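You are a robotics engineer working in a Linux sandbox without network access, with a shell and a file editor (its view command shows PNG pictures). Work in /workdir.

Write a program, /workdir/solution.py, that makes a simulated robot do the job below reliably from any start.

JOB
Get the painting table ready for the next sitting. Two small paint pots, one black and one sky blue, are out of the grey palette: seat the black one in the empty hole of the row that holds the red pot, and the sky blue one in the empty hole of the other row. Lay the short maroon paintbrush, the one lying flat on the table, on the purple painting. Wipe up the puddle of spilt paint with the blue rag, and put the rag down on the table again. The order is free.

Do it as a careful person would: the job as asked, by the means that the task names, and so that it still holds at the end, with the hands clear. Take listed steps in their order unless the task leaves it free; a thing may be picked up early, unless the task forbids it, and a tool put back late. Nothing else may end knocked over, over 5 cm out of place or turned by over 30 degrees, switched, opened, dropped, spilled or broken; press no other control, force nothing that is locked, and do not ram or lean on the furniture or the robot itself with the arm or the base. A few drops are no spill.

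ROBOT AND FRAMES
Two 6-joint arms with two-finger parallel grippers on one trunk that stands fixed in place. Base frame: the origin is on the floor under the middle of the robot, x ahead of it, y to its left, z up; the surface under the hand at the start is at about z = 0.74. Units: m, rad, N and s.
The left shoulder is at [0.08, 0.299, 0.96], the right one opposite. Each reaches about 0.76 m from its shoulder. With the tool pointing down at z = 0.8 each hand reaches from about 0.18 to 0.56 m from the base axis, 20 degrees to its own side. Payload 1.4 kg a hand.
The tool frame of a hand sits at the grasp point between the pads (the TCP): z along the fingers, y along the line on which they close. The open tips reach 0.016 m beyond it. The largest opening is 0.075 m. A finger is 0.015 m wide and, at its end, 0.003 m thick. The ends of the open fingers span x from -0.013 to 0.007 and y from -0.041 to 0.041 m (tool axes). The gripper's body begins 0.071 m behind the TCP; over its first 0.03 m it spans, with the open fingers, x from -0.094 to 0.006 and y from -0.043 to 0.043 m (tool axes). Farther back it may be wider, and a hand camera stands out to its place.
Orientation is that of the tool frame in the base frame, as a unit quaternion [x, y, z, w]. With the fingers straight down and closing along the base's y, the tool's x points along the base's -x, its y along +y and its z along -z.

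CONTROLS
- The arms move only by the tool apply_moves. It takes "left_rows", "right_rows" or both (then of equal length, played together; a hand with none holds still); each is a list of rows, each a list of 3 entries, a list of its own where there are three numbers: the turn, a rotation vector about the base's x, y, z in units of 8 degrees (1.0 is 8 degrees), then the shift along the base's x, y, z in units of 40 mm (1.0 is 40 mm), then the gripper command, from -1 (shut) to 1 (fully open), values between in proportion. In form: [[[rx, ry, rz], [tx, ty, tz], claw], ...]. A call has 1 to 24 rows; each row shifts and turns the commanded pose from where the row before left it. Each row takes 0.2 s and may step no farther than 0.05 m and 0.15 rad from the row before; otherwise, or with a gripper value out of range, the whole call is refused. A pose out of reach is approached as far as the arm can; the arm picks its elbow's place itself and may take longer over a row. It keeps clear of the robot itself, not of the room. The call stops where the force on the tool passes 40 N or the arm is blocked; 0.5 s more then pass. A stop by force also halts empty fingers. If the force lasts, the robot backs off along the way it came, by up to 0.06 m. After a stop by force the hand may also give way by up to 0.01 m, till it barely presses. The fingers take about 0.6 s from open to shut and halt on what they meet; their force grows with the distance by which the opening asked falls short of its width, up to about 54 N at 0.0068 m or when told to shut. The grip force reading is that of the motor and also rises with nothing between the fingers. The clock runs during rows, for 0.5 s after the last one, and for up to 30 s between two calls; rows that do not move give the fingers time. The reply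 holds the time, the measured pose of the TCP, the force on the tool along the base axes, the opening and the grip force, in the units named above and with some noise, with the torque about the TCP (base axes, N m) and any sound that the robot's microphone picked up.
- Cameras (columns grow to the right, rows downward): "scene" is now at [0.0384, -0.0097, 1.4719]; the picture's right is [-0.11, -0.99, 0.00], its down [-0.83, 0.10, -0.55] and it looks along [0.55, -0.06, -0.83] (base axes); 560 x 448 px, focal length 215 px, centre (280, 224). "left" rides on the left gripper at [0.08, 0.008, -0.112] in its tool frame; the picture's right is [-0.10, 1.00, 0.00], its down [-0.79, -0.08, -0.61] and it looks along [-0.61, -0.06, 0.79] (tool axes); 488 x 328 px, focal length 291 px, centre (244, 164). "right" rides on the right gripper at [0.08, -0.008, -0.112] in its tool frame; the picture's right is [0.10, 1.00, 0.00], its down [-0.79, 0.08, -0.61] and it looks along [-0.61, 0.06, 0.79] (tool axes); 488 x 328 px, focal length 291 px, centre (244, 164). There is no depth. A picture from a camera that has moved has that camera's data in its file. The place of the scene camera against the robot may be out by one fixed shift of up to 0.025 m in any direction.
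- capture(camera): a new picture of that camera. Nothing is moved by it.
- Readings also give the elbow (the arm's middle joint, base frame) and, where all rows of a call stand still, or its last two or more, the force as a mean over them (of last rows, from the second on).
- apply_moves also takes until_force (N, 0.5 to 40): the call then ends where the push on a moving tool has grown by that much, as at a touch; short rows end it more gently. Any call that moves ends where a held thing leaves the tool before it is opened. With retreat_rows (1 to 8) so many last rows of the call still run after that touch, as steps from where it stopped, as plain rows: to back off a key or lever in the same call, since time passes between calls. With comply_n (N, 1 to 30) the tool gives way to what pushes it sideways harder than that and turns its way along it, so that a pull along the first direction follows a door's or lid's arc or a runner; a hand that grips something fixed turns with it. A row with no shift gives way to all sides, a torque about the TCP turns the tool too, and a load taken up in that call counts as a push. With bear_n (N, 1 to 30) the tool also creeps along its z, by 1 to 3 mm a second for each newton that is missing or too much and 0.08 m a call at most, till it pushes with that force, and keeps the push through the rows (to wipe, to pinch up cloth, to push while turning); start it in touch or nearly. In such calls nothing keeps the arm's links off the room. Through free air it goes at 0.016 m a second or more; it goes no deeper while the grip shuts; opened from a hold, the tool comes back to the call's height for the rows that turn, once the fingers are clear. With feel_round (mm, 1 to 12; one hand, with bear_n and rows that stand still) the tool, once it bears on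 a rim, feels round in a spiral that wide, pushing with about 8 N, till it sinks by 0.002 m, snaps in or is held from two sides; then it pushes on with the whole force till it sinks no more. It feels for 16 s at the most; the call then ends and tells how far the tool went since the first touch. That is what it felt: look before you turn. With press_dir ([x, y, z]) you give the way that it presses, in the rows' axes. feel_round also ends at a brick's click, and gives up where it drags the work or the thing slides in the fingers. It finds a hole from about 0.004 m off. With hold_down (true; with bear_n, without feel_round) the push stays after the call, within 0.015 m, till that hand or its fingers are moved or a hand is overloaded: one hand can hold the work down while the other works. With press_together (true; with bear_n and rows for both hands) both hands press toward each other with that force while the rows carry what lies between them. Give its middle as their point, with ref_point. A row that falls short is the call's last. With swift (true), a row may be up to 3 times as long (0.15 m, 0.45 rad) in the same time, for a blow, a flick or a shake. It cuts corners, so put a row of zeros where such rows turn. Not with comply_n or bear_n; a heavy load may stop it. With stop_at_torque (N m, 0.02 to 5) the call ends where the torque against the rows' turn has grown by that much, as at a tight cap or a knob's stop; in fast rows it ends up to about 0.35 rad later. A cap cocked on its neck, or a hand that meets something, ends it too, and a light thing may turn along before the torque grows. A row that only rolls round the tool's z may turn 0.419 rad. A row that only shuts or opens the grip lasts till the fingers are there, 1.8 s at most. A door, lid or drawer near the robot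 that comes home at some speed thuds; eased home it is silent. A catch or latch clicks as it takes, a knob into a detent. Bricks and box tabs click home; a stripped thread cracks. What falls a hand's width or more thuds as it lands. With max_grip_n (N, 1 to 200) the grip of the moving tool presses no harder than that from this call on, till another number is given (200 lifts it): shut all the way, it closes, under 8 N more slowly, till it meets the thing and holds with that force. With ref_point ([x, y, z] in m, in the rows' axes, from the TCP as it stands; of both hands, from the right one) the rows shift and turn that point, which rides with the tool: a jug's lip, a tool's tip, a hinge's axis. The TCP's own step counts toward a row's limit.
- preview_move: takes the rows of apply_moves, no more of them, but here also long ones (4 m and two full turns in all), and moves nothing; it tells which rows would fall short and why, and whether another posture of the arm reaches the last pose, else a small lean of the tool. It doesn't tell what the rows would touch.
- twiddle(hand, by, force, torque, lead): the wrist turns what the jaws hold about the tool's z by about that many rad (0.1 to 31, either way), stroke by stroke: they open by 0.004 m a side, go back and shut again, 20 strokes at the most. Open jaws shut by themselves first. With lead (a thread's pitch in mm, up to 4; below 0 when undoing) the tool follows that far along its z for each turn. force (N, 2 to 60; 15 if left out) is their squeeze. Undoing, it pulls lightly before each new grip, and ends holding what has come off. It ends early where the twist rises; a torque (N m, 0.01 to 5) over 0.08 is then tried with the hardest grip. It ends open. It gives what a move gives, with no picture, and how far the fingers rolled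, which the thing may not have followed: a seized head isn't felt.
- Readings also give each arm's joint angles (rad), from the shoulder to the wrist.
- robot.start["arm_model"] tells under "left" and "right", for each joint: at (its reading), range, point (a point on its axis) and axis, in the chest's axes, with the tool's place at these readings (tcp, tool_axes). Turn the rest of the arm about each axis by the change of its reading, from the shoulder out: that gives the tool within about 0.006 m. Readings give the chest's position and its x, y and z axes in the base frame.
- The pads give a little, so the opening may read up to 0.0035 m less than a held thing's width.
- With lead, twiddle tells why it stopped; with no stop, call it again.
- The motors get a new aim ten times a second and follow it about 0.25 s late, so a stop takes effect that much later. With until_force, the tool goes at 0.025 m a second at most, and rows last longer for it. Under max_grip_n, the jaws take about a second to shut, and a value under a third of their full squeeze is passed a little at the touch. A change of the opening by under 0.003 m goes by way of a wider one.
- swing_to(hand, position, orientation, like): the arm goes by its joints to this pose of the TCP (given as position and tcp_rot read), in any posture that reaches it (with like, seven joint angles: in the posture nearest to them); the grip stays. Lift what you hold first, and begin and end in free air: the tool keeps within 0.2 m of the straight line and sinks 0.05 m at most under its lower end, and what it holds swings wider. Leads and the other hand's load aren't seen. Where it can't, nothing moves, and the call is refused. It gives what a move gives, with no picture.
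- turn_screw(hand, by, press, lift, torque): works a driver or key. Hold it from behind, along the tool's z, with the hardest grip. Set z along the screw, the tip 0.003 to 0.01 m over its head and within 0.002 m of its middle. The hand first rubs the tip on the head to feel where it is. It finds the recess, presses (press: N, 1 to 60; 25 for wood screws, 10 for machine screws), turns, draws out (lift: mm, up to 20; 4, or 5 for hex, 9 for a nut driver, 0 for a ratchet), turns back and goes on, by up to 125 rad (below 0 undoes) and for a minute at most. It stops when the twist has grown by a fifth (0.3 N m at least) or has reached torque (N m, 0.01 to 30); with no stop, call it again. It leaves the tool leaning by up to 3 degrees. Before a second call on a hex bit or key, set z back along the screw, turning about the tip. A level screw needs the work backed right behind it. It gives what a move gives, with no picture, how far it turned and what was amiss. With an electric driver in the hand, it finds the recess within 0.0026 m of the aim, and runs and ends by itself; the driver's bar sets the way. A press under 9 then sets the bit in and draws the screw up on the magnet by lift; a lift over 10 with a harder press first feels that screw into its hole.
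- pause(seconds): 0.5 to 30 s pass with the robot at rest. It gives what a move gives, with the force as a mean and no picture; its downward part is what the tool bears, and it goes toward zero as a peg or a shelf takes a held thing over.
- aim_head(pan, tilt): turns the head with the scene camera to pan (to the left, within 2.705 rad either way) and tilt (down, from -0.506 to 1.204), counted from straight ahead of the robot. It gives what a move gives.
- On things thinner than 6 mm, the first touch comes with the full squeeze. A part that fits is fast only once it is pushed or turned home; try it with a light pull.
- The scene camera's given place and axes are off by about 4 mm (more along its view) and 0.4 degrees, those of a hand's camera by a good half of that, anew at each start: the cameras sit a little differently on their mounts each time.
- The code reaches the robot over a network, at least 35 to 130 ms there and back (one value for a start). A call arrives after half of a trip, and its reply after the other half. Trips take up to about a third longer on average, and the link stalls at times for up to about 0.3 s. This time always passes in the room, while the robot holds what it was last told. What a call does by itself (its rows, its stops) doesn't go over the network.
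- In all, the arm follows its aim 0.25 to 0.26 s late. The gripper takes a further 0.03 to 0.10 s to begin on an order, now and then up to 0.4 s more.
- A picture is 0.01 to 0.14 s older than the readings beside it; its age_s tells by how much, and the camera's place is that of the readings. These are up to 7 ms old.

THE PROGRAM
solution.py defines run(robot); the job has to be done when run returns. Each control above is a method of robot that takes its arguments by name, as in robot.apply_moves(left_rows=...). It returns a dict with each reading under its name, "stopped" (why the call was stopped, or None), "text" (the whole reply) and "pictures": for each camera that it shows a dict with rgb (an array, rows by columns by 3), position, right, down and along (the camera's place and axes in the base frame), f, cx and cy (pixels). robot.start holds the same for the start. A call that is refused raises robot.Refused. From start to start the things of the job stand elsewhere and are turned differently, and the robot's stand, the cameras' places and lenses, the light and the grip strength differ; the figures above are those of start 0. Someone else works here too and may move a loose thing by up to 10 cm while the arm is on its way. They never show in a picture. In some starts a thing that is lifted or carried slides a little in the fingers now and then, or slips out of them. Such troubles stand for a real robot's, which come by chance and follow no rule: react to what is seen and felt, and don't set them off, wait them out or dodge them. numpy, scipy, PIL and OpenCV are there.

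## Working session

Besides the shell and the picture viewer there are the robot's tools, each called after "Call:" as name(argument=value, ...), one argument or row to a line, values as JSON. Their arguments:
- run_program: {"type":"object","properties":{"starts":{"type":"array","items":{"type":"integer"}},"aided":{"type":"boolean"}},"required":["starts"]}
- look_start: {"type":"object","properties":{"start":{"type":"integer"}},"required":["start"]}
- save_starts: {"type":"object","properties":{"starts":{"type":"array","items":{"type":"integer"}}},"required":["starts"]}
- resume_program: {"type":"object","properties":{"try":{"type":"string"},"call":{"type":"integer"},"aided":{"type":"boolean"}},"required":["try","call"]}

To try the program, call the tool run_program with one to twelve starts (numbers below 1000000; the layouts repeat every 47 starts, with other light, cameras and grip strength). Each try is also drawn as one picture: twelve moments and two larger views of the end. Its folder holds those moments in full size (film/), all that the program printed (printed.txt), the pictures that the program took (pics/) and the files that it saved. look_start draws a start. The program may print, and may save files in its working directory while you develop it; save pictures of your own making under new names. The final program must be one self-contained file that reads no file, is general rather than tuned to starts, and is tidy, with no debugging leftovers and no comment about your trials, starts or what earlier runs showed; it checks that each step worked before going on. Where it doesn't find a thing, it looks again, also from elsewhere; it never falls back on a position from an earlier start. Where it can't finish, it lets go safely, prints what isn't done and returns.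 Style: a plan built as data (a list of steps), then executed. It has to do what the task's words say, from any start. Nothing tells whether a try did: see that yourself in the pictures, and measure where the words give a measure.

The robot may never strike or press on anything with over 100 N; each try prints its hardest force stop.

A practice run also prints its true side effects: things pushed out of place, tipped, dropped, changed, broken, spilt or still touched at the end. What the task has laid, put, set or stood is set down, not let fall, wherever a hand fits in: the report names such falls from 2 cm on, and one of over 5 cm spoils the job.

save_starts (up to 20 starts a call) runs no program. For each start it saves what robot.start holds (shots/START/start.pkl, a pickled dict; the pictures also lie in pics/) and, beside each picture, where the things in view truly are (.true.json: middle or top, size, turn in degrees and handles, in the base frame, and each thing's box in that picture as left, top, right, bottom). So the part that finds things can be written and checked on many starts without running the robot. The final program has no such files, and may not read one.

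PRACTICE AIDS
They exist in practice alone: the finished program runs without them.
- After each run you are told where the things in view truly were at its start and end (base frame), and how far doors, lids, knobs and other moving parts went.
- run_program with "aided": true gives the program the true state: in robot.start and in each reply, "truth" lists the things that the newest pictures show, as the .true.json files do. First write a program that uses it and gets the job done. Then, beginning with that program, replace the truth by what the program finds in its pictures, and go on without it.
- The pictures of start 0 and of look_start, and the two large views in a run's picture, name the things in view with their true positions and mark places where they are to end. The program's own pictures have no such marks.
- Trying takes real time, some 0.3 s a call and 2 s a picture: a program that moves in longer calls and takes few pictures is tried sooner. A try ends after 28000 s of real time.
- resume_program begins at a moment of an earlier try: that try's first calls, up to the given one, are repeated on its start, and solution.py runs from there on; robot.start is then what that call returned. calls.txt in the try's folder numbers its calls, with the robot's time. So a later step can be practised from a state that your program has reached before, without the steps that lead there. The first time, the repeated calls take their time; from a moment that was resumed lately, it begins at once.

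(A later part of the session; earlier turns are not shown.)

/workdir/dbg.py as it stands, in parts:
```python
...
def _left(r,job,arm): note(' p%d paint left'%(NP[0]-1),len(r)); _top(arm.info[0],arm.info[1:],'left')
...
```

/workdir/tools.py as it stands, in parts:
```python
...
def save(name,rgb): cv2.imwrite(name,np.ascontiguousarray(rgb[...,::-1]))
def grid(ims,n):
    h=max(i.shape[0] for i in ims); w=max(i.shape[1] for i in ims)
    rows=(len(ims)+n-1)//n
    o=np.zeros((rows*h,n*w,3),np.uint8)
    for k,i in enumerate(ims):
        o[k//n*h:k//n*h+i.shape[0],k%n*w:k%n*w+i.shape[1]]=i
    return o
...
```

View /workdir/sheet029b_0.png

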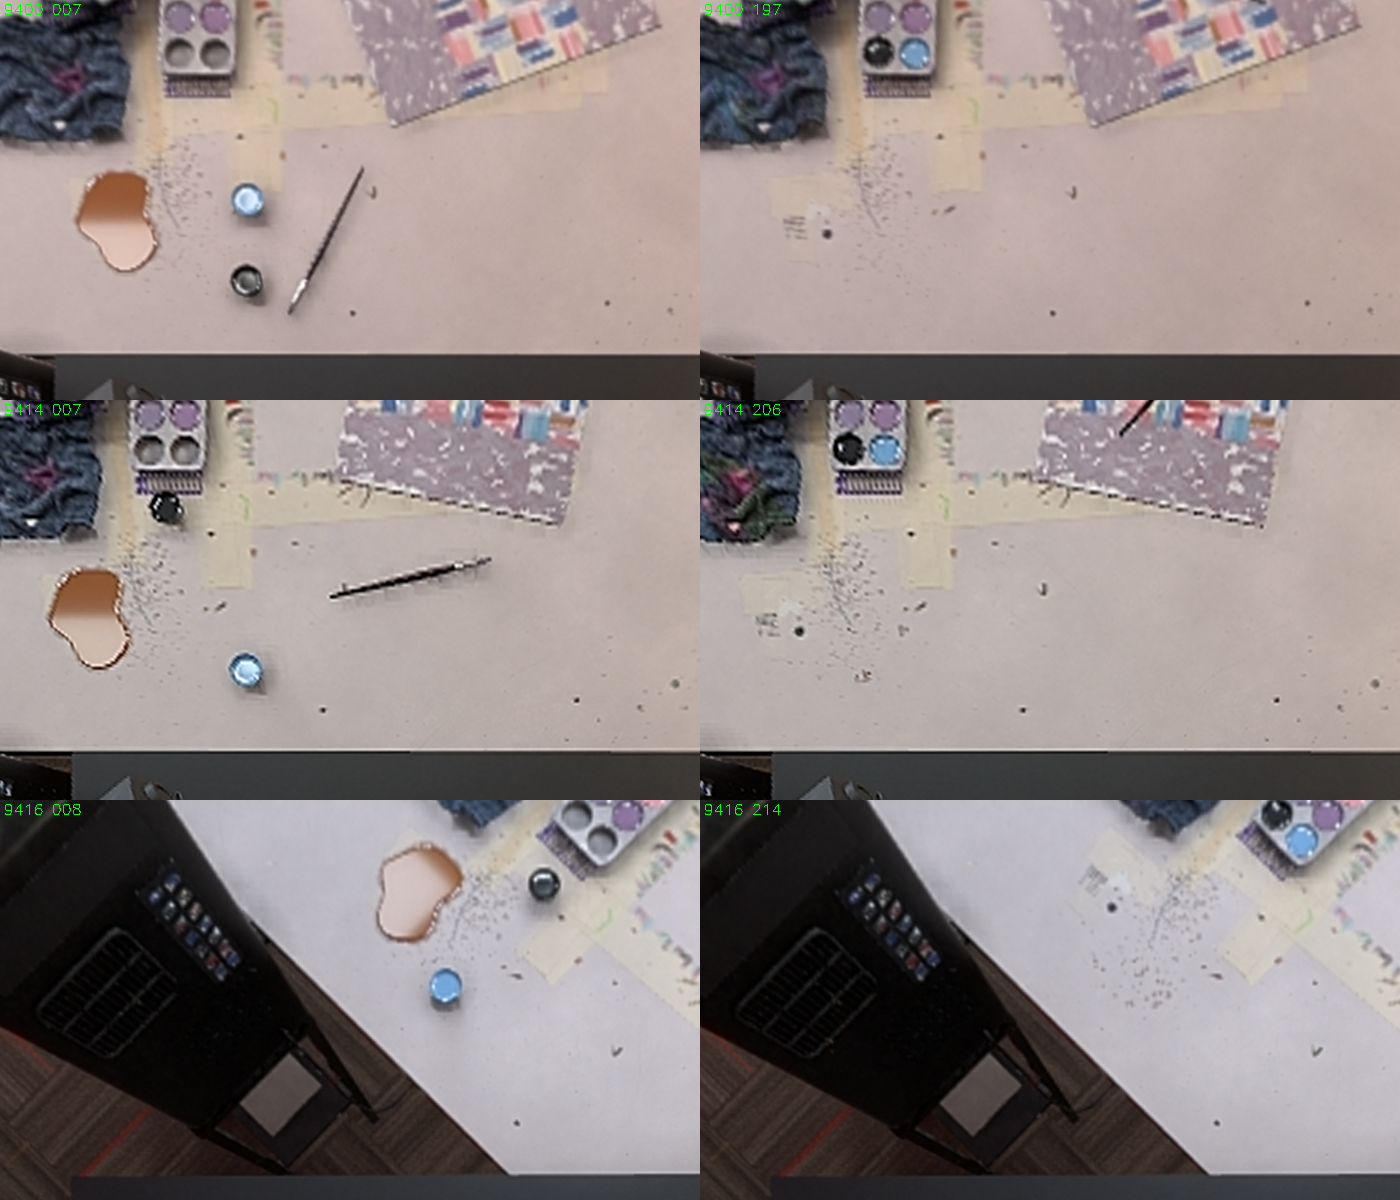

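View /workdir/sheet029b_1.png

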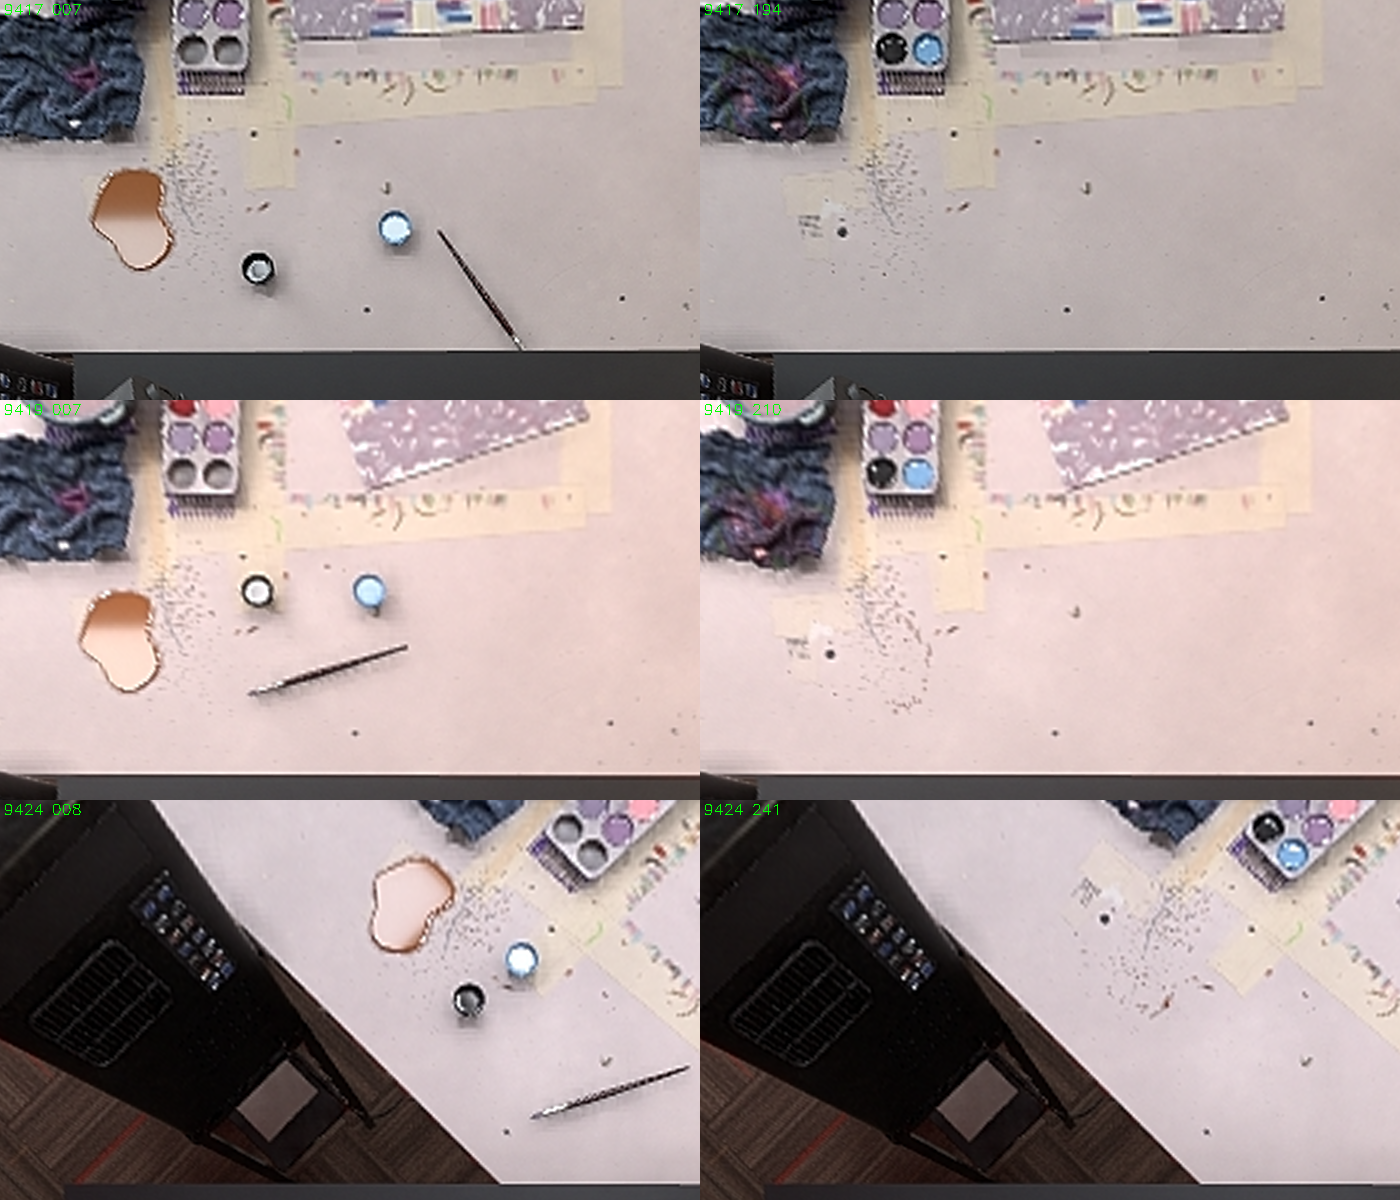

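View /workdir/sheet029b_2.png

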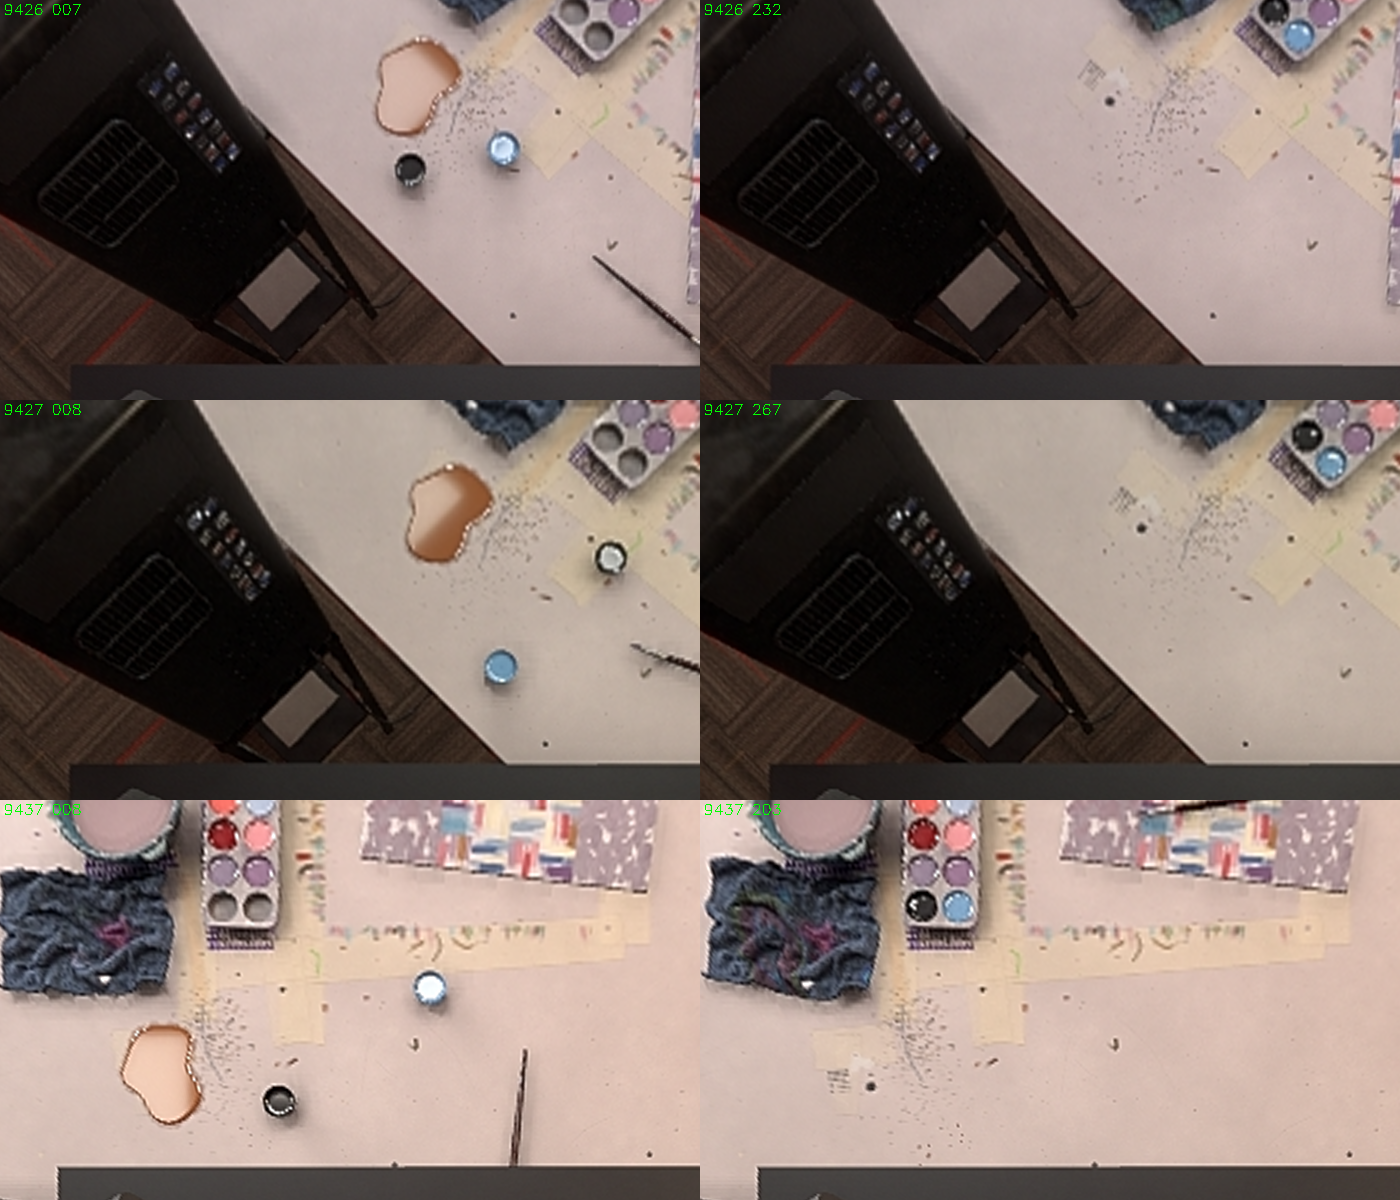

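View /workdir/sheet029b_3.png

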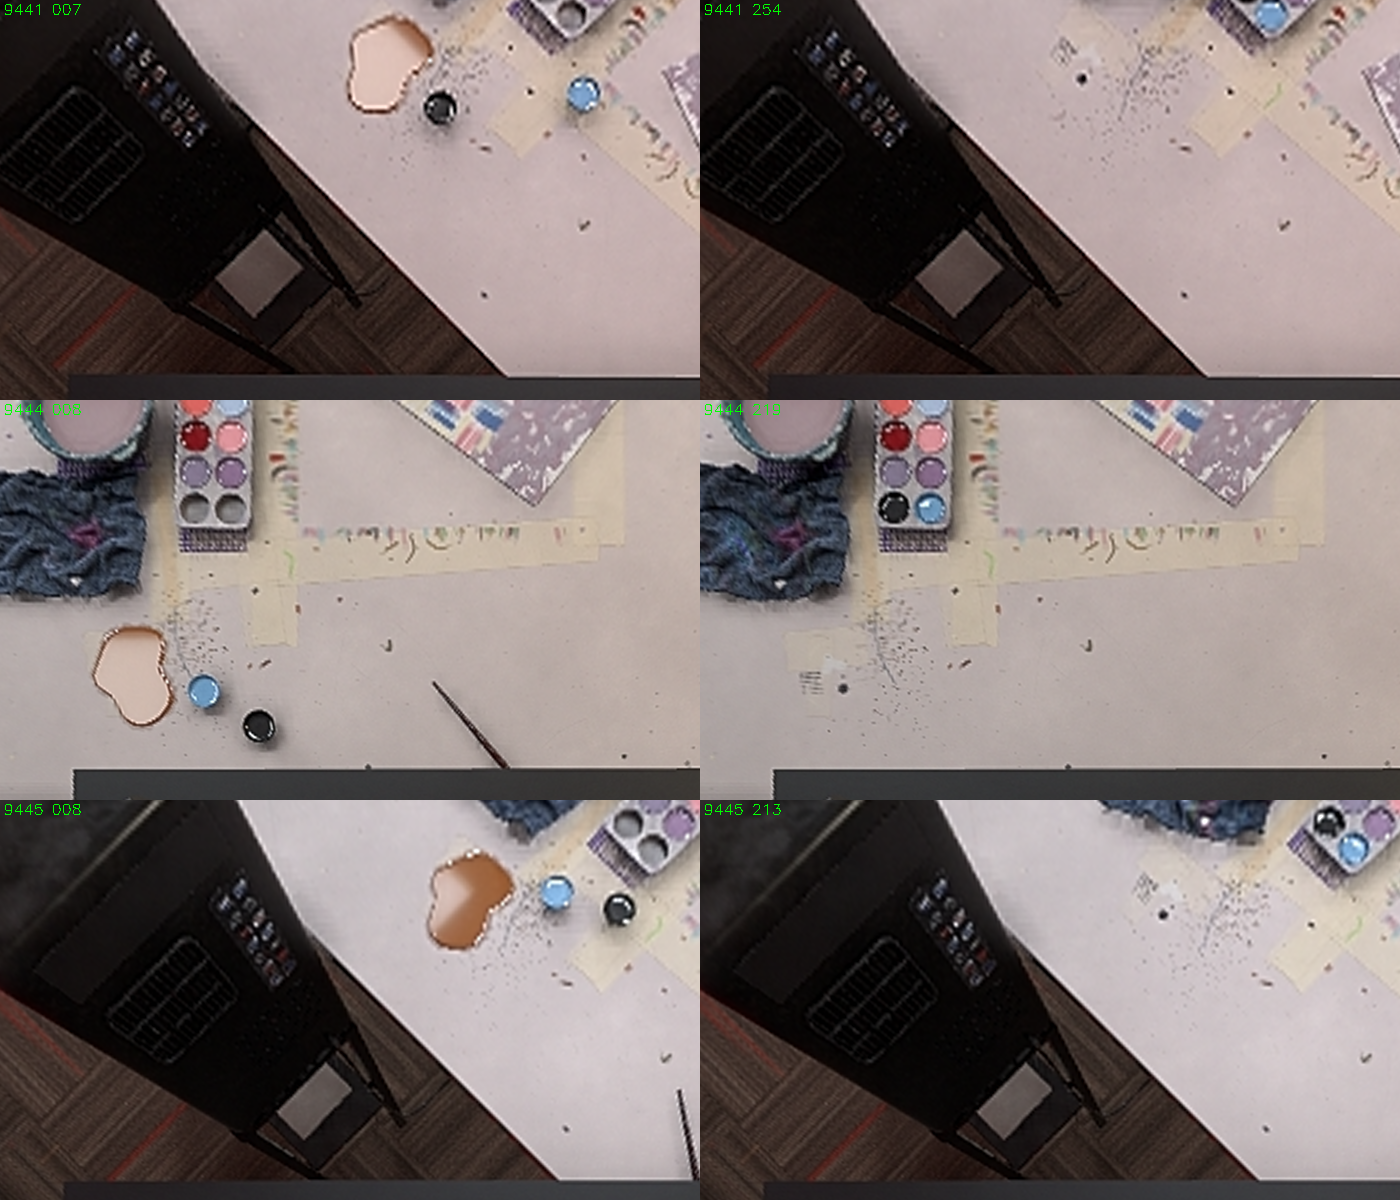

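```bash
cd /workdir; wc -l src/*; grep -n "def " src/g_job* src/f_plan* src/z_run*; for s in 9419 9424 9416 9414; do ls runs/029_start$s/pics | grep png | tail -7 | tr '\n' ' '; echo; done
```

```text
  182 src/a_geom.py
  227 src/b_view.py
  273 src/c_find.py
   50 src/d_hide.py
  115 src/d_track.py
  199 src/e_move.py
  176 src/f_plan.py
  499 src/g_job.py
   56 src/z_run.py
 1777 total
src/g_job.py:8:    def __init__(self, job, view, overview=None):
src/g_job.py:13:    def top(self):
src/g_job.py:17:    def palette(self):
src/g_job.py:26:    def painting(self):
src/g_job.py:31:    def rag(self):
src/g_job.py:35:    def rag_in(self, top):
src/g_job.py:40:    def palette_in(self, top):
src/g_job.py:45:    def open_table(self, top):
src/g_job.py:50:    def bare_table(self, top):
src/g_job.py:56:    def brush(self):
src/g_job.py:63:    def puddle(self):
src/g_job.py:66:    def pot(self, paint):
src/g_job.py:80:    def obstacles(self, but):
src/g_job.py:96:    def __init__(self, robot):
src/g_job.py:105:    def look_round(self, pan, tilt):
src/g_job.py:112:    def survey(self):
src/g_job.py:118:    def surveys(self):
src/g_job.py:134:    def find(self, name, seek):
src/g_job.py:140:    def nearest_arm(self, point):
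src/g_job.py:144:def match_cameras(job):
src/g_job.py:172:    def see(self, view):
src/g_job.py:176:        def moved(values):
src/g_job.py:179:        def outline(values):
src/g_job.py:195:    def foot(self):
src/g_job.py:199:def close_in_on_pot(arm, paint, rim, reach, floor):
src/g_job.py:221:def grip_pot(arm, paint, rim, reach, opening, floor=-math.inf):
src/g_job.py:238:def pick_pot(arm, paint, rim, axes):
src/g_job.py:244:def lower_into_hole(held, palette, cell, values):
src/g_job.py:248:    def mouth(reach):
src/g_job.py:286:def press_rim(arm, rim, axes, values):
src/g_job.py:296:def see_pot_home(arm, paint, palette, cell, held, sag):
src/g_job.py:321:def seat_pot(job, paint, row):
src/g_job.py:348:def pot_is_seated(job, paint, row):
src/g_job.py:358:def bring_pot_nearer(job, paint, rim, hole):
src/g_job.py:379:def pick_brush(grasp, brush):
src/g_job.py:401:def lay_brush(job):
src/g_job.py:415:def brush_is_laid(job):
src/g_job.py:425:def mark_puddle(job):
src/g_job.py:430:def pinch_rag(job, path):
src/g_job.py:447:def place_for_rag(job, arm):
src/g_job.py:455:def paint_left(job, arm):
src/g_job.py:479:def wipe_puddle(job):
src/g_job.py:498:def puddle_is_gone(job):
src/f_plan.py:12:def finger_room(position, axes, opening, obstacles):
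src/f_plan.py:20:def cheapest(options):
src/f_plan.py:24:def cheapest_confirmed(options, confirmed):
src/f_plan.py:30:def tightness(chain, position, axes):
src/f_plan.py:37:def pot_grasps(chain, rim, tilt, opening, obstacles):
src/f_plan.py:47:def plan_pot_move(arms, rim, obstacles, goal, goal_obstacles):
src/f_plan.py:56:    def confirmed(arm, axes, goal_axes):
src/f_plan.py:73:    def pose(self, middle, heading, lean):
src/f_plan.py:78:def plan_laying(grasp, painting, start):
src/f_plan.py:100:def plan_brush_move(arms, brush, obstacles, painting):
src/f_plan.py:122:def spiral_over(spill):
src/f_plan.py:132:def kept_inside(top, path, margin):
src/f_plan.py:139:def plan_wiping(chain, path):
src/f_plan.py:153:def plan_look(chain, point):
src/f_plan.py:163:def plan_pinch(arm, top, rag):
src/z_run.py:24:def guarded(job, name, action):
src/z_run.py:41:def run(robot):
src/z_run.py:45:    def open_steps():
110_scene.png 116_left.png 119_left.png 148_scene.png 203_left.png 205_left.png 210_scene.png 
141_scene.png 147_right.png 149_right.png 180_scene.png 235_left.png 237_left.png 241_scene.png 
113_scene.png 119_right.png 121_right.png 149_scene.png 207_left.png 209_left.png 214_scene.png 
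104_scene.png 110_left.png 113_left.png 145_scene.png 199_left.png 201_left.png 206_scene.png 
```

```bash
cd /workdir; grep -n "puddle\|wipe\|Wipe" solution.py | head -80
```

```text
1:"""Gets the painting table ready: seats two pots, lays the brush on the painting, wipes up the spill."""
651:def find_puddle(top, allowed):
1278:    def puddle(self):
1279:        return find_puddle(self.top, self.bare_table(self.top))
1316:        self.puddle, self.spill, self.wipes = None, None, 0
1634:# ---------------------------------------------------------------- the puddle
1639:def mark_puddle(job):
1640:    """Notes the puddle's whole extent, which may be harder to see later."""
1641:    job.puddle = job.spill = job.find("the puddle", lambda survey: survey.puddle)
1645:    """Pinches up a fold of the rag with an arm that can also wipe along the path; returns the arm."""
1652:        raise Trouble("no arm reaches both the rag and the puddle")
1662:    """The hand's pose for putting the rag back where it lay at first, clear of the wiped place."""
1670:    """The places round where the puddle lay at which the hand's camera still shows paint.
1673:    fingers and past the shut ones. Smears that outlast three wipes are taken for dry stains.
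1675:    middle, overview = at_height(job.puddle.mean(axis=0), 0), job.survey
1688:    smears = find_smears(top) & zone & top.near(middle, 0.16) & (job.wipes < 3)
1692:def wipe_puddle(job):
1693:    if job.puddle is None:
1694:        mark_puddle(job)
1704:    job.wipes += 1
1711:def puddle_is_gone(job):
1728:    Step("mark the puddle's outline", mark_puddle, lambda job: job.puddle is not None, tries=1),
1732:    Step("wipe up the puddle and put the rag down", wipe_puddle, puddle_is_gone, tries=5),
```

```bash
cd /workdir; sed -n 1634,1777p solution.py; sed -n 120,176p src/f_plan.py; sed -n 645,700p solution.py
```

```text
# ---------------------------------------------------------------- the puddle

FEW_DROPS = 160  # square millimetres of smear


def mark_puddle(job):
    """Notes the puddle's whole extent, which may be harder to see later."""
    job.puddle = job.spill = job.find("the puddle", lambda survey: survey.puddle)


def pinch_rag(job, path):
    """Pinches up a fold of the rag with an arm that can also wipe along the path; returns the arm."""
    rag = job.find("the rag", lambda survey: survey.rag)
    job.first_rag = job.first_rag or rag
    plans = [(*plan_pinch(arm, *rag), arm) for arm in job.arms]
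    cost, position, axes, arm = cheapest((cost + plan_wiping(arm.chain, path)[0], position, axes, arm)
                                         for cost, position, axes, arm in plans)
    if cost == math.inf:
        raise Trouble("no arm reaches both the rag and the puddle")
    arm.set_fingers(RAG_OPENING)
    arm.leave_park(position + 0.06 * UP, axes)
    arm.settle(position + 0.02 * UP, 0.003, 1)
    arm.touch_down(position)
    arm.close_on("the rag", 0.0015, 0.025, 200)
    return arm


def place_for_rag(job, arm):
    """The hand's pose for putting the rag back where it lay at first, clear of the wiped place."""
    cost, position, axes = plan_pinch(arm, *job.first_rag)
    if cost == math.inf:
        return arm.taken_from
    return flat(arm.chain.drawn_in(position, axes)) + arm.taken_from[0][2] * UP, axes


def paint_left(job, arm):
    """The places round where the puddle lay at which the hand's camera still shows paint.

    There is one to a square millimetre of smear, and three to one of a wet drop. The camera looks past the open
    fingers and past the shut ones. Smears that outlast three wipes are taken for dry stains.
    """
    middle, overview = at_height(job.puddle.mean(axis=0), 0), job.survey
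    table = grown(overview.bare_table(overview.top) | overview.top.near(middle, 0.07), -0.008 / overview.top.step)
    table &= grown(overview.top.table, -0.04 / overview.top.step)
    arm.set_fingers(MAX_OPENING)
    arm.glide(arm.chain.above(arm.aim[0]), FAST * 0.7)
    arm.carry(*plan_look(arm.chain, middle), FAST * 0.7)
    first = TopView(arm.look(), middle, 0.19, 0.001)
    arm.grip(0.004)
    top = TopView(arm.look(), middle, 0.19, 0.001)
    top.tone = np.where(grown(first.seen, -4)[..., None], first.tone, top.tone)
    zone = sample(table.astype(np.float32), overview.top.pixel(top.points)) > 0.5
    zone &= ~grown(hull_of(overview.rag_in(top)), 5)
    drops = find_drops(top) & zone & top.near(middle, 0.19)
    smears = find_smears(top) & zone & top.near(middle, 0.16) & (job.wipes < 3)
    return np.r_[np.repeat(top.points[drops], 3, axis=0), top.points[smears]]


def wipe_puddle(job):
    if job.puddle is None:
        mark_puddle(job)
    path = kept_inside(job.survey.top, spiral_over(job.spill), 0.085)
    arm = pinch_rag(job, path)
    _, axes, path = plan_wiping(arm.chain, path)
    arm.rise(LIFT)
    arm.carry(path[0] + LIFT * UP, axes, GENTLE)
    arm.glide(path[0] + 0.006 * UP, GENTLE)
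    arm.touch_down(path[0])
    arm.ease()
    arm.stroke(flat(path) + arm.aim[0][2] * UP)
    job.wipes += 1
    arm.set_down(*place_for_rag(job, arm))
    job.rag_let_go = arm.position
    arm.release(RAG_OPENING)
    job.spill = paint_left(job, arm)


def puddle_is_gone(job):
    return job.spill is not None and len(job.spill) < FEW_DROPS


# ---------------------------------------------------------------- the plan

@dataclass
class Step:
    name: str
    do: object
    is_done: object
    arguments: tuple = ()
    tries: int = 6


PLAN = [
    Step("match the cameras on the palette", match_cameras, lambda job: job.cameras_matched, tries=2),
    Step("mark the puddle's outline", mark_puddle, lambda job: job.puddle is not None, tries=1),
    Step("seat the black pot in the red pot's row", seat_pot, pot_is_seated, (BLACK, RED_ROW)),
    Step("seat the sky blue pot in the other row", seat_pot, pot_is_seated, (SKY_BLUE, OTHER_ROW)),
    Step("lay the brush on the painting", lay_brush, brush_is_laid),
    Step("wipe up the puddle and put the rag down", wipe_puddle, puddle_is_gone, tries=5),
]


def guarded(job, name, action):
    """Runs an action; where it goes wrong, says so and frees the hands. Returns its result, or None."""
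    setbacks = (Trouble, job.robot.Refused, ValueError, IndexError)
    try:
        return action()
    except setbacks as trouble:
        print(f"{name}: {trouble}")
    for arm in job.arms:
        for _ in range(3):
            try:
                arm.let_go()
                break
            except setbacks as trouble:
                print(f"letting go: {trouble}")
    return None


def run(robot):
    job = Job(robot)
    tries = {step.name: step.tries for step in PLAN}

    def open_steps():
        return (step for step in PLAN if not guarded(job, step.name, lambda: step.is_done(job, *step.arguments)))

    while step := next((step for step in open_steps() if tries[step.name]), None):
        tries[step.name] -= 1
        guarded(job, step.name, lambda: step.do(job, *step.arguments))
        if not all(arm.parked for arm in job.arms):
            job.latest = None
    undone = [step.name for step in open_steps()]
    for arm in job.arms:
        guarded(job, "clear the hands", arm.park)
    print("Not done: " + "; ".join(undone) if undone else "The painting table is ready.")


def spiral_over(spill):
    """A path that widens from the middle of the spill's main part; each turn meets what the one before pushed out."""
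    some = spill[::len(spill) // 200 + 1]
    close = np.linalg.norm(some[:, None] - some, axis=-1) < 0.08
    part = some[close[np.argmax(close.sum(axis=1))]]
    radius = np.clip(0.85 * np.linalg.norm(part - part.mean(axis=0), axis=1).max(), 0.03, 0.06)
    radii = np.minimum(np.arange(0, radius + 0.011, 0.01 / 16), radius)
    return at_height(part.mean(axis=0), PINCH_HEIGHT) + radii[:, None] * np.resize(circle(16), (len(radii), 3))


def kept_inside(top, path, margin):
    """The path with each point at the nearest place that is so far inside the table's edges."""
    inner = flat(top.points[grown(top.table, -margin / top.step)])
    gaps, nearest = KDTree(inner).query(flat(path))
    return np.where(gaps[:, None] > top.step, inner[nearest] + path * UP, path)


def plan_wiping(chain, path):
    """The cost, the hand's axes and its path, which is drawn in toward its middle where the arm falls short."""
    outward = unit(flat(path[0] - chain.base))
    options = [(math.inf, None, None)]
    for tilt, shift in itertools.product(np.arange(-4, 9) * 0.1, (0.0, 0.025, -0.025, 0.05, -0.05)):
        axes = tool_axes(heading_of(outward), tilt)
        choices = np.linspace(path, np.broadcast_to(path[0] + shift * outward, path.shape), 12)
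        allowed = chain.reaches(choices, axes, 0.08) & chain.reaches(choices + LIFT * UP, axes, 0.08)
        if allowed[-1].all():
            reached = choices[allowed.argmax(axis=0), np.arange(len(path))]
            options.append((0.8 * abs(tilt) + 12 * np.linalg.norm(reached - path, axis=1).max(), axes, reached))
    return cheapest(options)


def plan_look(chain, point):
    """The hand's pose from which its camera sees a wide piece of the table round a point, most nearly from above."""
    for tilt in np.arange(-4, 7) * 0.1:
        axes = tool_axes(heading_of(point - chain.base), tilt)
        position = point - axes @ (HAND_CAMERA + 0.36 * np.array([-0.5, 0, 0.87]))
        if chain.reaches(position, axes, 0.1):
            return position, axes
    raise Trouble("the hand finds no place to look from")


def plan_pinch(arm, top, rag):
    """The cost and the hand's pose for pinching the rag as far inside its edges as the arm reaches with ease."""
    depths = ndimage.distance_transform_edt(rag) * top.step
    spots = at_height((0, 0), PINCH_HEIGHT) + flat(top.points[depths > 0.016])
    if not len(spots):
        return math.inf, None, None
    heading, options = heading_of(spots.mean(axis=0) - arm.chain.base), []
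    costs = 25 * np.maximum(0.05 - depths[depths > 0.016], 0) + 3 * np.linalg.norm(spots - spots.mean(axis=0), axis=1)
    for tilt, spare in itertools.product(np.arange(-3, 10) * 0.095, (0.2, 0.08)):
        axes = tool_axes(heading, tilt)
        allowed = arm.chain.reaches(spots, axes, spare) & arm.chain.reaches(spots + 0.05 * UP, axes, spare)
        totals = np.where(allowed, costs + 0.8 * abs(tilt) - 2 * spare, np.inf)
        options.append((totals.min(), spots[np.argmin(totals)], axes))
    return cheapest(options)

def warmth(top):
    """How much browner than the table nearby each place is."""
    return tints(top, 0.002).min(axis=-1)


def find_puddle(top, allowed):
    """The places within the largest outline of brown paint; where it mirrors a lamp, little else shows its colour."""
    warm, tone = warmth(top), np.nan_to_num(top.tone)
    grooves = cv2.morphologyEx(tone[..., 2], cv2.MORPH_BLACKHAT, disc(0.006 / top.step))
    wet = ((warm > 0.015) | ((grooves > 0.08) & (warm > 0.003))) & allowed
    wet = ndimage.binary_fill_holes(grown(grown(wet, 0.004 / top.step), -0.004 / top.step))
    labels, count = ndimage.label(grown(grown(wet, -0.013 / top.step), 0.013 / top.step))
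    patches = [patch for patch in (labels == i + 1 for i in range(count))
               if np.percentile(warm[grown(patch, 2)], 97) > 0.04 and np.percentile(tone[patch, 0], 10) > 0.45
               and is_table(tone[grown(patch, 8) & ~grown(patch, 3)]).mean() > 0.5]
    best = max(patches, key=np.sum, default=None)
    return None if best is None else top.points[best]


def find_drops(top):
    """Where a close view shows the strong brown of paint that is still wet."""
    red, green, blue = np.moveaxis(np.nan_to_num(blur(top.tone, 0.0006 / top.step)), -1, 0)
    brown = (red - green > 0.17 * red) & (green - blue > 0.12 * red) & (red > 0.25)
    return grown(grown(grown(grown(brown, 0.002 / top.step), -0.002 / top.step), -0.001 / top.step), 0.001 / top.step)


def find_smears(top):
    """Where a close view shows a thin film of brown paint on the bare table."""
    pink, yellow = np.moveaxis(tints(top, 0.0008), -1, 0)
    light = np.nan_to_num(blur(top.tone.min(axis=-1), 0.001 / top.step), nan=1) > 0.55
    clear = ~grown(grown(~light, -0.002 / top.step), 0.01 / top.step)
    film = (pink > 0.04) & (yellow > 0.01) & (pink > 0.8 * yellow) & clear
    return grown(grown(film, -0.0015 / top.step), 0.0015 / top.step)


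def scene_view(picture, shift, arms):
    """The scene camera's picture, from its place so shifted, with what the robot itself covers hidden."""
    view = View(picture)
    view.origin += shift
    view.hide_hull(list(itertools.product(*zip(PLATE_LOW, PLATE_HIGH))), 1)
    ball = unit(np.array(list(itertools.product((-1, 0, 1), repeat=3))))
    for arm in arms:
        position, axes = arm.pose
        (shoulder, elbow, wrist, centre, _), _ = arm.chain.links(arm.chain.joints(position, axes))
        palm = position + axes @ [-0.044, 0, -0.09]
        for a, b, radius in ((shoulder, elbow, 0.05), (elbow, wrist, 0.055), (wrist, centre, 0.06),
                             (centre, palm, 0.06), (palm, position, 0.055),
                             (palm, position + axes @ HAND_CAMERA, 0.025)):
            view.hide_hull(np.r_[a + radius * ball, b + radius * ball], 2)
    view.balance()
    return view


def tool_pose(reply, side):
    return np.array(reply[f"{side}_position"], float), Rotation.from_quat(reply[f"{side}_tcp_rot"]).as_matrix()
```

```bash
cd /workdir; cat > sheet029c.py <<'E'
import cv2,numpy as np,glob
from tools import *
ims=[]
for s in (9419,9424,9416,9414):
    for f in sorted(glob.glob(f'runs/029_start{s}/pics/*_left.png'))[-1:]:
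        im=cv2.resize(cv2.imread(f)[::-1,::-1,::-1].copy(),None,fx=1.5,fy=1.5,interpolation=cv2.INTER_CUBIC); cv2.putText(im,f[-24:],(3,14),0,.5,(0,255,0),1); ims.append(im)
save('sheet029c.png',grid(ims,2))
E
python3 sheet029c.py
```

```text
(no output)
```

View /workdir/sheet029c.png

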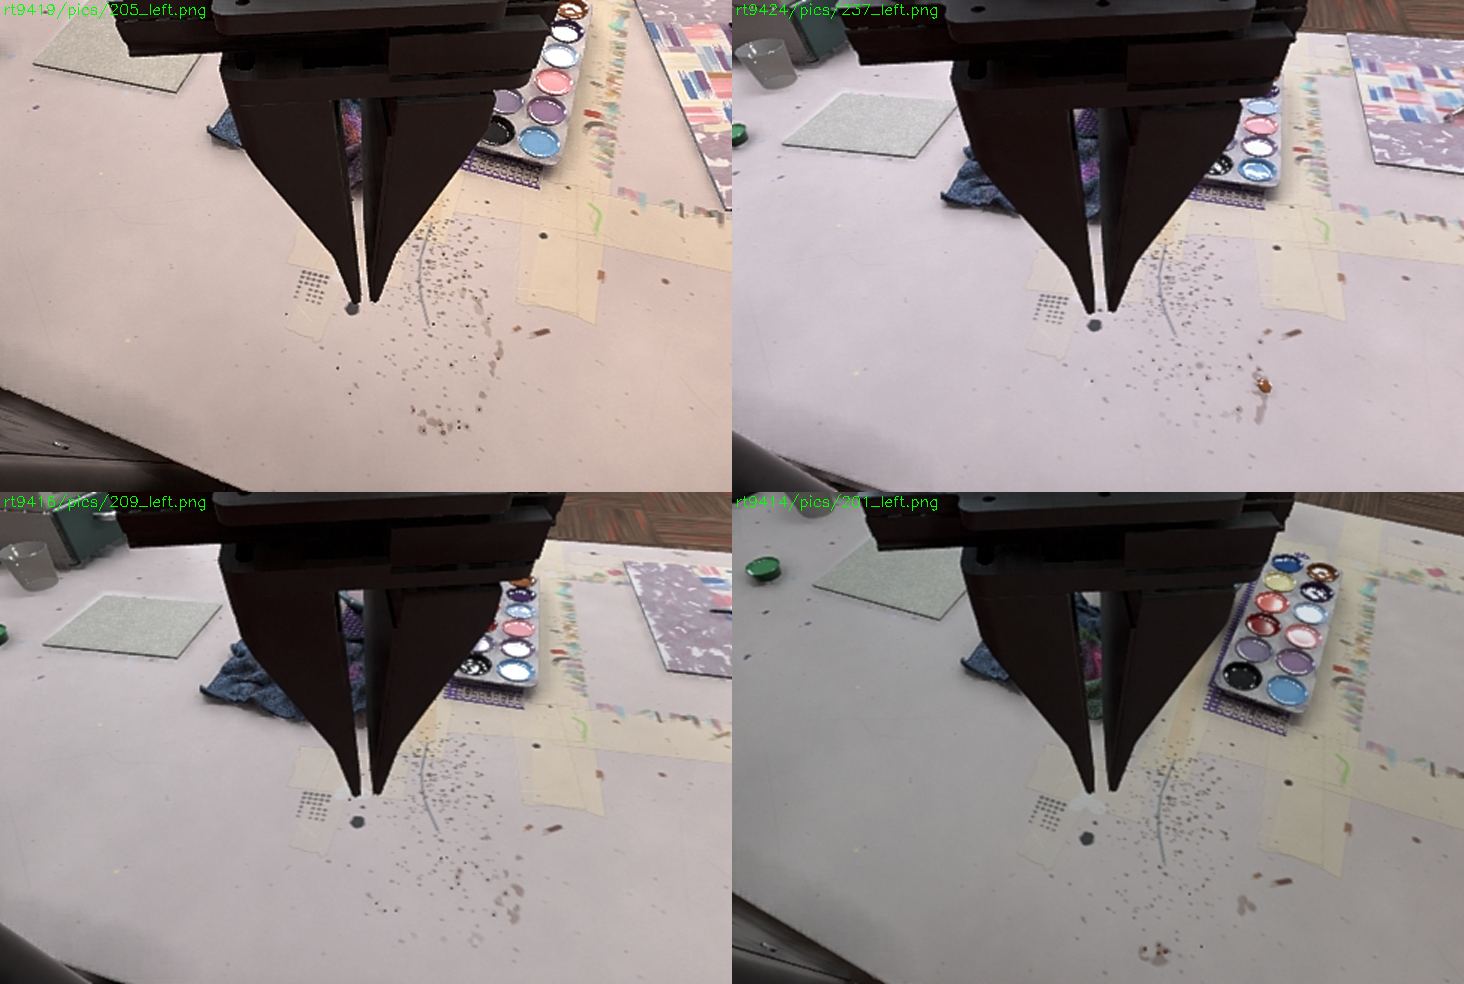

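```bash
cd /workdir; sed -n '/^class View/,/^def warmth/p' solution.py | head -230; grep -n "def tints" -A12 solution.py
```

```text
class View:
    """A picture, in tones that make the table white, with its camera's pose."""

    def __init__(self, picture):
        self.rgb = np.asarray(picture["rgb"], np.float32)
        self.origin = np.array(picture["position"], float)
        self.axes = Rotation.from_matrix(np.array([picture[k] for k in ("right", "down", "along")]).T).as_matrix()
        self.f, self.centre = picture["f"], np.array([picture["cx"], picture["cy"]])
        self.hidden = np.zeros(self.rgb.shape[:2], np.uint8)
        self.tone = None

    def balance(self):
        """Takes the commonest bright colour on the table's plane for white."""
        rows, columns = np.mgrid[0:self.rgb.shape[0]:3, 0:self.rgb.shape[1]:3]
        spots = self.on_level(np.stack([columns, rows], axis=-1), 0)
        colours = self.rgb[::3, ::3]
        useful = (np.linalg.norm(spots[..., :2] - [0.5, 0], axis=-1) < 0.55) & (self.hidden[::3, ::3] == 0)
        colours = colours[useful] if useful.sum() > 200 else colours.reshape(-1, 3)
        low, high = np.percentile(colours.min(axis=1), [60, 92])
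        bright = colours[(colours.min(axis=1) >= low) & (colours.min(axis=1) <= high)]
        self.tone = self.rgb / np.maximum(np.median(bright, axis=0), 20)

    def depth(self, points):
        return (np.asarray(points) - self.origin) @ self.axes[:, 2]

    def project(self, points):
        local = (np.asarray(points) - self.origin) @ self.axes
        return self.centre + self.f * local[..., :2] / np.maximum(local[..., 2:], 1e-3)

    def on_level(self, pixels, height):
        slopes = (np.asarray(pixels) - self.centre) / self.f
        rays = slopes @ self.axes[:, :2].T + self.axes[:, 2]
        return self.origin + rays * (TABLE_Z + height - self.origin[2]) / np.minimum(rays[..., 2:], -1e-3)

    def hide_hull(self, points, margin):
        """Marks what lies behind a convex body as hidden; the margin is in pixels."""
        hull = cv2.convexHull(np.clip(self.project(points), -4000, 4000).astype(np.int32))
        cv2.fillConvexPoly(self.hidden, hull, 1)
        cv2.polylines(self.hidden, [hull], True, 1, 2 * margin + 1)

    def seen(self, image=None):
        """The tones (or another image of the same size), nan where hidden."""
        return np.where(self.hidden[..., None] > 0, np.float32("nan"), self.tone if image is None else image)

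    def corrected(self, values, pivot):
        """The view with its camera turned about the pivot by the first three values and shifted by the others."""
        other, spin = copy.copy(self), turn(values[:3])
        other.origin, other.axes = pivot + spin @ (self.origin - pivot) + values[3:], spin @ self.axes
        return other


class TopView:
    """A level plane as a view shows it, laid out square to the base frame; nan where unseen."""

    def __init__(self, view, middle, half, step, height=0.0):
        self.step, self.height = step, height
        self.corner = np.asarray(middle[:2]) - half
        columns, rows = np.meshgrid(*(np.arange(round(2 * h / step)) + 0.5 for h in np.broadcast_to(half, 2)))
        self.points = self.place(np.stack([columns, rows], axis=-1))
        image = view.seen()
        per_step = view.f * step / length(at_height(middle, height) - view.origin)
        if per_step > 1.5:
            image = blur(image, per_step / 3)
        self.tone = sample(image, view.project(self.points))
        self.seen = np.isfinite(self.tone[..., 0])

    def place(self, pixels):
        xy = self.corner + np.asarray(pixels) * self.step
        return np.concatenate([xy, np.full(xy.shape[:-1] + (1,), TABLE_Z + self.height)], axis=-1)

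    def pixel(self, points):
        return (np.asarray(points)[..., :2] - self.corner) / self.step

    def near(self, point, radius):
        return np.linalg.norm(flat(self.points - point), axis=-1) < radius

    def turned(self, image, heading):
        """The image with that heading along its rows, and the places of its pixels."""
        count = round(math.hypot(*image.shape[:2]))
        middle = np.array(image.shape[1::-1]) / 2
        spin = about("z", heading)[:2, :2]
        shift = middle - spin @ np.full(2, count / 2 - 0.5) - 0.5
        result = cv2.warpAffine(image, np.c_[spin, shift], (count, count),
                                flags=cv2.INTER_LINEAR | cv2.WARP_INVERSE_MAP, borderValue=(math.nan,) * 4)
        return result, lambda row, column: self.place(spin @ [column, row] + shift + 0.5)


def peak(image):
    row, column = np.unravel_index(np.argmax(image), image.shape)
    return float(image[row, column]), row, column


def largest_patch(mask):
    labels, count = ndimage.label(mask)
    return labels == 1 + np.argmax(np.bincount(labels.ravel())[1:]) if count else labels > 0


def hull_of(mask):
    filled = np.zeros(mask.shape, np.uint8)
    if mask.any():
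        cv2.fillConvexPoly(filled, cv2.convexHull(cv2.findNonZero(mask.astype(np.uint8))), 1)
    return filled > 0


def grown(mask, radius):
    """The mask widened by so many pixels, or narrowed where they are below zero."""
    return (cv2.dilate if radius > 0 else cv2.erode)(mask.astype(np.uint8), disc(abs(radius))) > 0


def fit_edges(image, outline, start, spread, reaches, guess=None):
    """Fits a model to the edges of an image (nan where hidden; with one channel, higher inside than outside).

    outline(values) gives pixels and their outward normals. The search begins at the guess, or else at the start,
    to which the values are drawn as the spread tells. Returns the values, and for each point whether it is in
    sight and whether it lies on an edge.
    """
    values = np.array(start if guess is None else guess, float)
    for reach in reaches:
        pixels, normals = outline(values)
        steps = np.arange(-reach - 0.75, reach + 0.76, 0.25)
        profiles = sample(image, pixels[:, None] + steps[:, None] * normals[:, None])
        falls = np.nan_to_num(profiles[:, :-6] - profiles[:, 6:])
        slopes = falls.clip(0) if image.ndim == 2 else np.linalg.norm(falls, axis=-1)
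        in_sight = np.isfinite(profiles[:, abs(steps) < 1 + reach / 3]).reshape(len(pixels), -1).all(axis=1)
        steps = steps[3:-3]
        crests = np.zeros_like(slopes)
        crests[:, 1:-1] = slopes[:, 1:-1] * (slopes[:, 1:-1] >= slopes[:, 2:]) * (slopes[:, 1:-1] >= slopes[:, :-2])
        best = np.argmax(np.sqrt(crests) * np.exp(-0.5 * (steps / (0.7 * reach)) ** 2), axis=1)
        strength = np.clip(crests[np.arange(len(best)), best] / 0.1, 0, 1) * in_sight
        found = steps[best]
        nudges = np.diag(spread) * 0.02
        jacobian = np.stack([((outline(values + d)[0] - pixels) * normals).sum(axis=1) / 0.02 for d in nudges], axis=1)
        change = np.zeros(len(values))
        for width in (reach, reach / 2, reach / 4, reach / 5):
            weights = (strength / (1 + ((found - jacobian @ change) / max(width, 0.6)) ** 2) ** 2
                       / max(reach / 2, 1) ** 2)
            change = np.linalg.solve(jacobian.T @ (jacobian * weights[:, None]) + np.eye(len(values)),
                                     jacobian.T @ (weights * found) + (start - values) / spread)
        values = values + change * spread
    return values, in_sight, (abs(found - jacobian @ change) < 1.0) & (strength > 0.3)


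def edge_image(view):
    """Colours for finding edges, without the small glints."""
    dull = cv2.morphologyEx(view.tone, cv2.MORPH_OPEN, np.ones((3, 3), np.uint8))
    return view.seen(blur(opponent(dull) * np.float32([1, 1.5, 1.5]), 0.6))


def best_fit(fits):
    """Of several results of fit_edges, the one that explains the picture best."""
    return max(fits, key=lambda fit: fit[2].sum() - 0.4 * fit[1].sum())


def ring_outline(view, middle, radius, count, axes=np.eye(3)):
    """Pixels and outward normals of a circle."""
    pixels = view.project(middle + radius * circle(count) @ axes.T)
    return pixels, unit(np.roll(pixels, -1, axis=0) - np.roll(pixels, 1, axis=0))[:, ::-1] * [-1, 1]


def seated_outline(view, rim):
    """The outline of a seated pot: its rim, and on the near side the line where its wall meets the palette."""
    top, normals = ring_outline(view, rim, POT_RIM, 24)
    low, _ = ring_outline(view, at_height(rim, PALETTE_TOP), POT_WALL, 24)
    return np.where(((low - top) * normals).sum(axis=1, keepdims=True) > 0, low, top), normals


RIM_POINTS = 64


def pot_outline(view, rim, axes, floor=-math.inf):
    """The whole rim of a pot, and the outline of as much of its wall as faces the camera and is above a floor."""
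    eye, taper = (view.origin - rim) @ axes, (POT_WALL - POT_FOOT) / POT_HEIGHT
    span = math.acos(np.clip((POT_WALL + taper * eye[2]) / length(eye[:2]), -1, 1))
    angles = heading_of(eye) + span * np.r_[-np.ones(8), np.linspace(-0.8, 0.8, 24), np.ones(8)]
    spokes = np.stack([np.cos(angles), np.sin(angles)], axis=1) @ axes[:, :2].T
    depths = np.clip(rim[2] + POT_WALL * spokes[:, 2] - floor, 0.002, POT_HEIGHT)
    depths *= np.r_[np.linspace(0.3, 0.8, 8), np.ones(24), np.linspace(0.8, 0.3, 8)]
    wall = view.project(rim + (POT_WALL - taper * depths)[:, None] * spokes - depths[:, None] * axes[:, 2])
    normals = np.concatenate([np.gradient(part, axis=0) for part in np.split(wall, (8, 32))])
    ring, ring_normals = ring_outline(view, rim, POT_RIM, RIM_POINTS, axes)
    shows = span > 0.5
    return np.r_[ring, wall if shows else wall + 1e4], np.r_[ring_normals, unit(normals)[:, ::-1] * [-1, 1]]


# ---------------------------------------------------------------- finding things

CELLS = np.array([((i - 2.5) * CELL_PITCH, j * CELL_PITCH, 0) for i in range(6) for j in (-0.5, 0.5)])
LANDS = np.array([((i - 2) * CELL_PITCH, j * 0.039, 0) for i in range(5) for j in (-1, 0, 1)]
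                 + [(i * 0.122, j * 0.037, 0) for i in (-1, 1) for j in (-1, 0, 1)])
CORNERS = np.array([cell + (a, b, 0) for cell in CELLS for a in (-0.018, 0.018) for b in (-0.018, 0.018)])
SPOTS = np.array([(a, b, SEATED_RIM - 0.001) for a in np.arange(-0.138, 0.139, 0.006)
                  for b in np.arange(-0.048, 0.049, 0.006)])
RED_ROW, OTHER_ROW = 1, 0
BEYOND = np.array([(i * 3.5 * CELL_PITCH, j * CELL_PITCH, 0) for i in (-1, 1) for j in (-0.5, 0.5)])


@dataclass(frozen=True, eq=False)
class Paint:
    """The colour of a pot: how much a tone is like it, the opponent colours that set it off, and a sure response."""
    likeness: object
    contrast: np.ndarray
    sure: float


BLACK = Paint(blackness, np.float32([-1, 0, 0]), 0.9)
SKY_BLUE = Paint(blueness, np.float32([-0.4, -0.4, -0.6]), 0.68)


@dataclass
class Palette:
    """Its pose, the tones of its cells against its own grey, its colours at the spots, and its empty cells."""
    middle: np.ndarray
    heading: float
    tones: np.ndarray = None
    looks: np.ndarray = None
    empty: tuple = ()

    def place(self, local):
        return self.middle + np.asarray(local) @ about("z", self.heading).T

    def cell(self, index, height=PALETTE_TOP):
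        return self.place(CELLS[index] + height * UP)

    def fullness(self):
        """How unlike each cell is to a hole, which is a darker shade of the palette's own grey."""
        shades = opponent(self.tones)
        return np.linalg.norm((shades - shades.clip([0.38, 0, 0], [0.72, 0.02, 0.03])) * [1, 1, 1.5], axis=1)

    def hole_in(self, row):
        return 2 * int(np.argmin(self.fullness()[row::2])) + row
637:def tints(top, sigma):
638-    """How much more red than green, and more green than blue, each place is than the table nearby."""
639-    red, green, blue = np.moveaxis(blur(top.tone, sigma / top.step), -1, 0)
640-    own = np.stack([red - green, green - blue], axis=-1) / (red[..., None] + 0.05)
641-    bare = (np.nan_to_num(abs(own).max(axis=-1), nan=1) < 0.04).astype(np.float32)[..., None]
642-    usual = blur(np.nan_to_num(own) * bare, 0.08 / top.step) / (blur(bare, 0.08 / top.step)[..., None] + 1e-3)
643-    return np.nan_to_num((own - usual) * (red[..., None] > 0.4))
644-
645-
646-def warmth(top):
647-    """How much browner than the table nearby each place is."""
648-    return tints(top, 0.002).min(axis=-1)
649-
```

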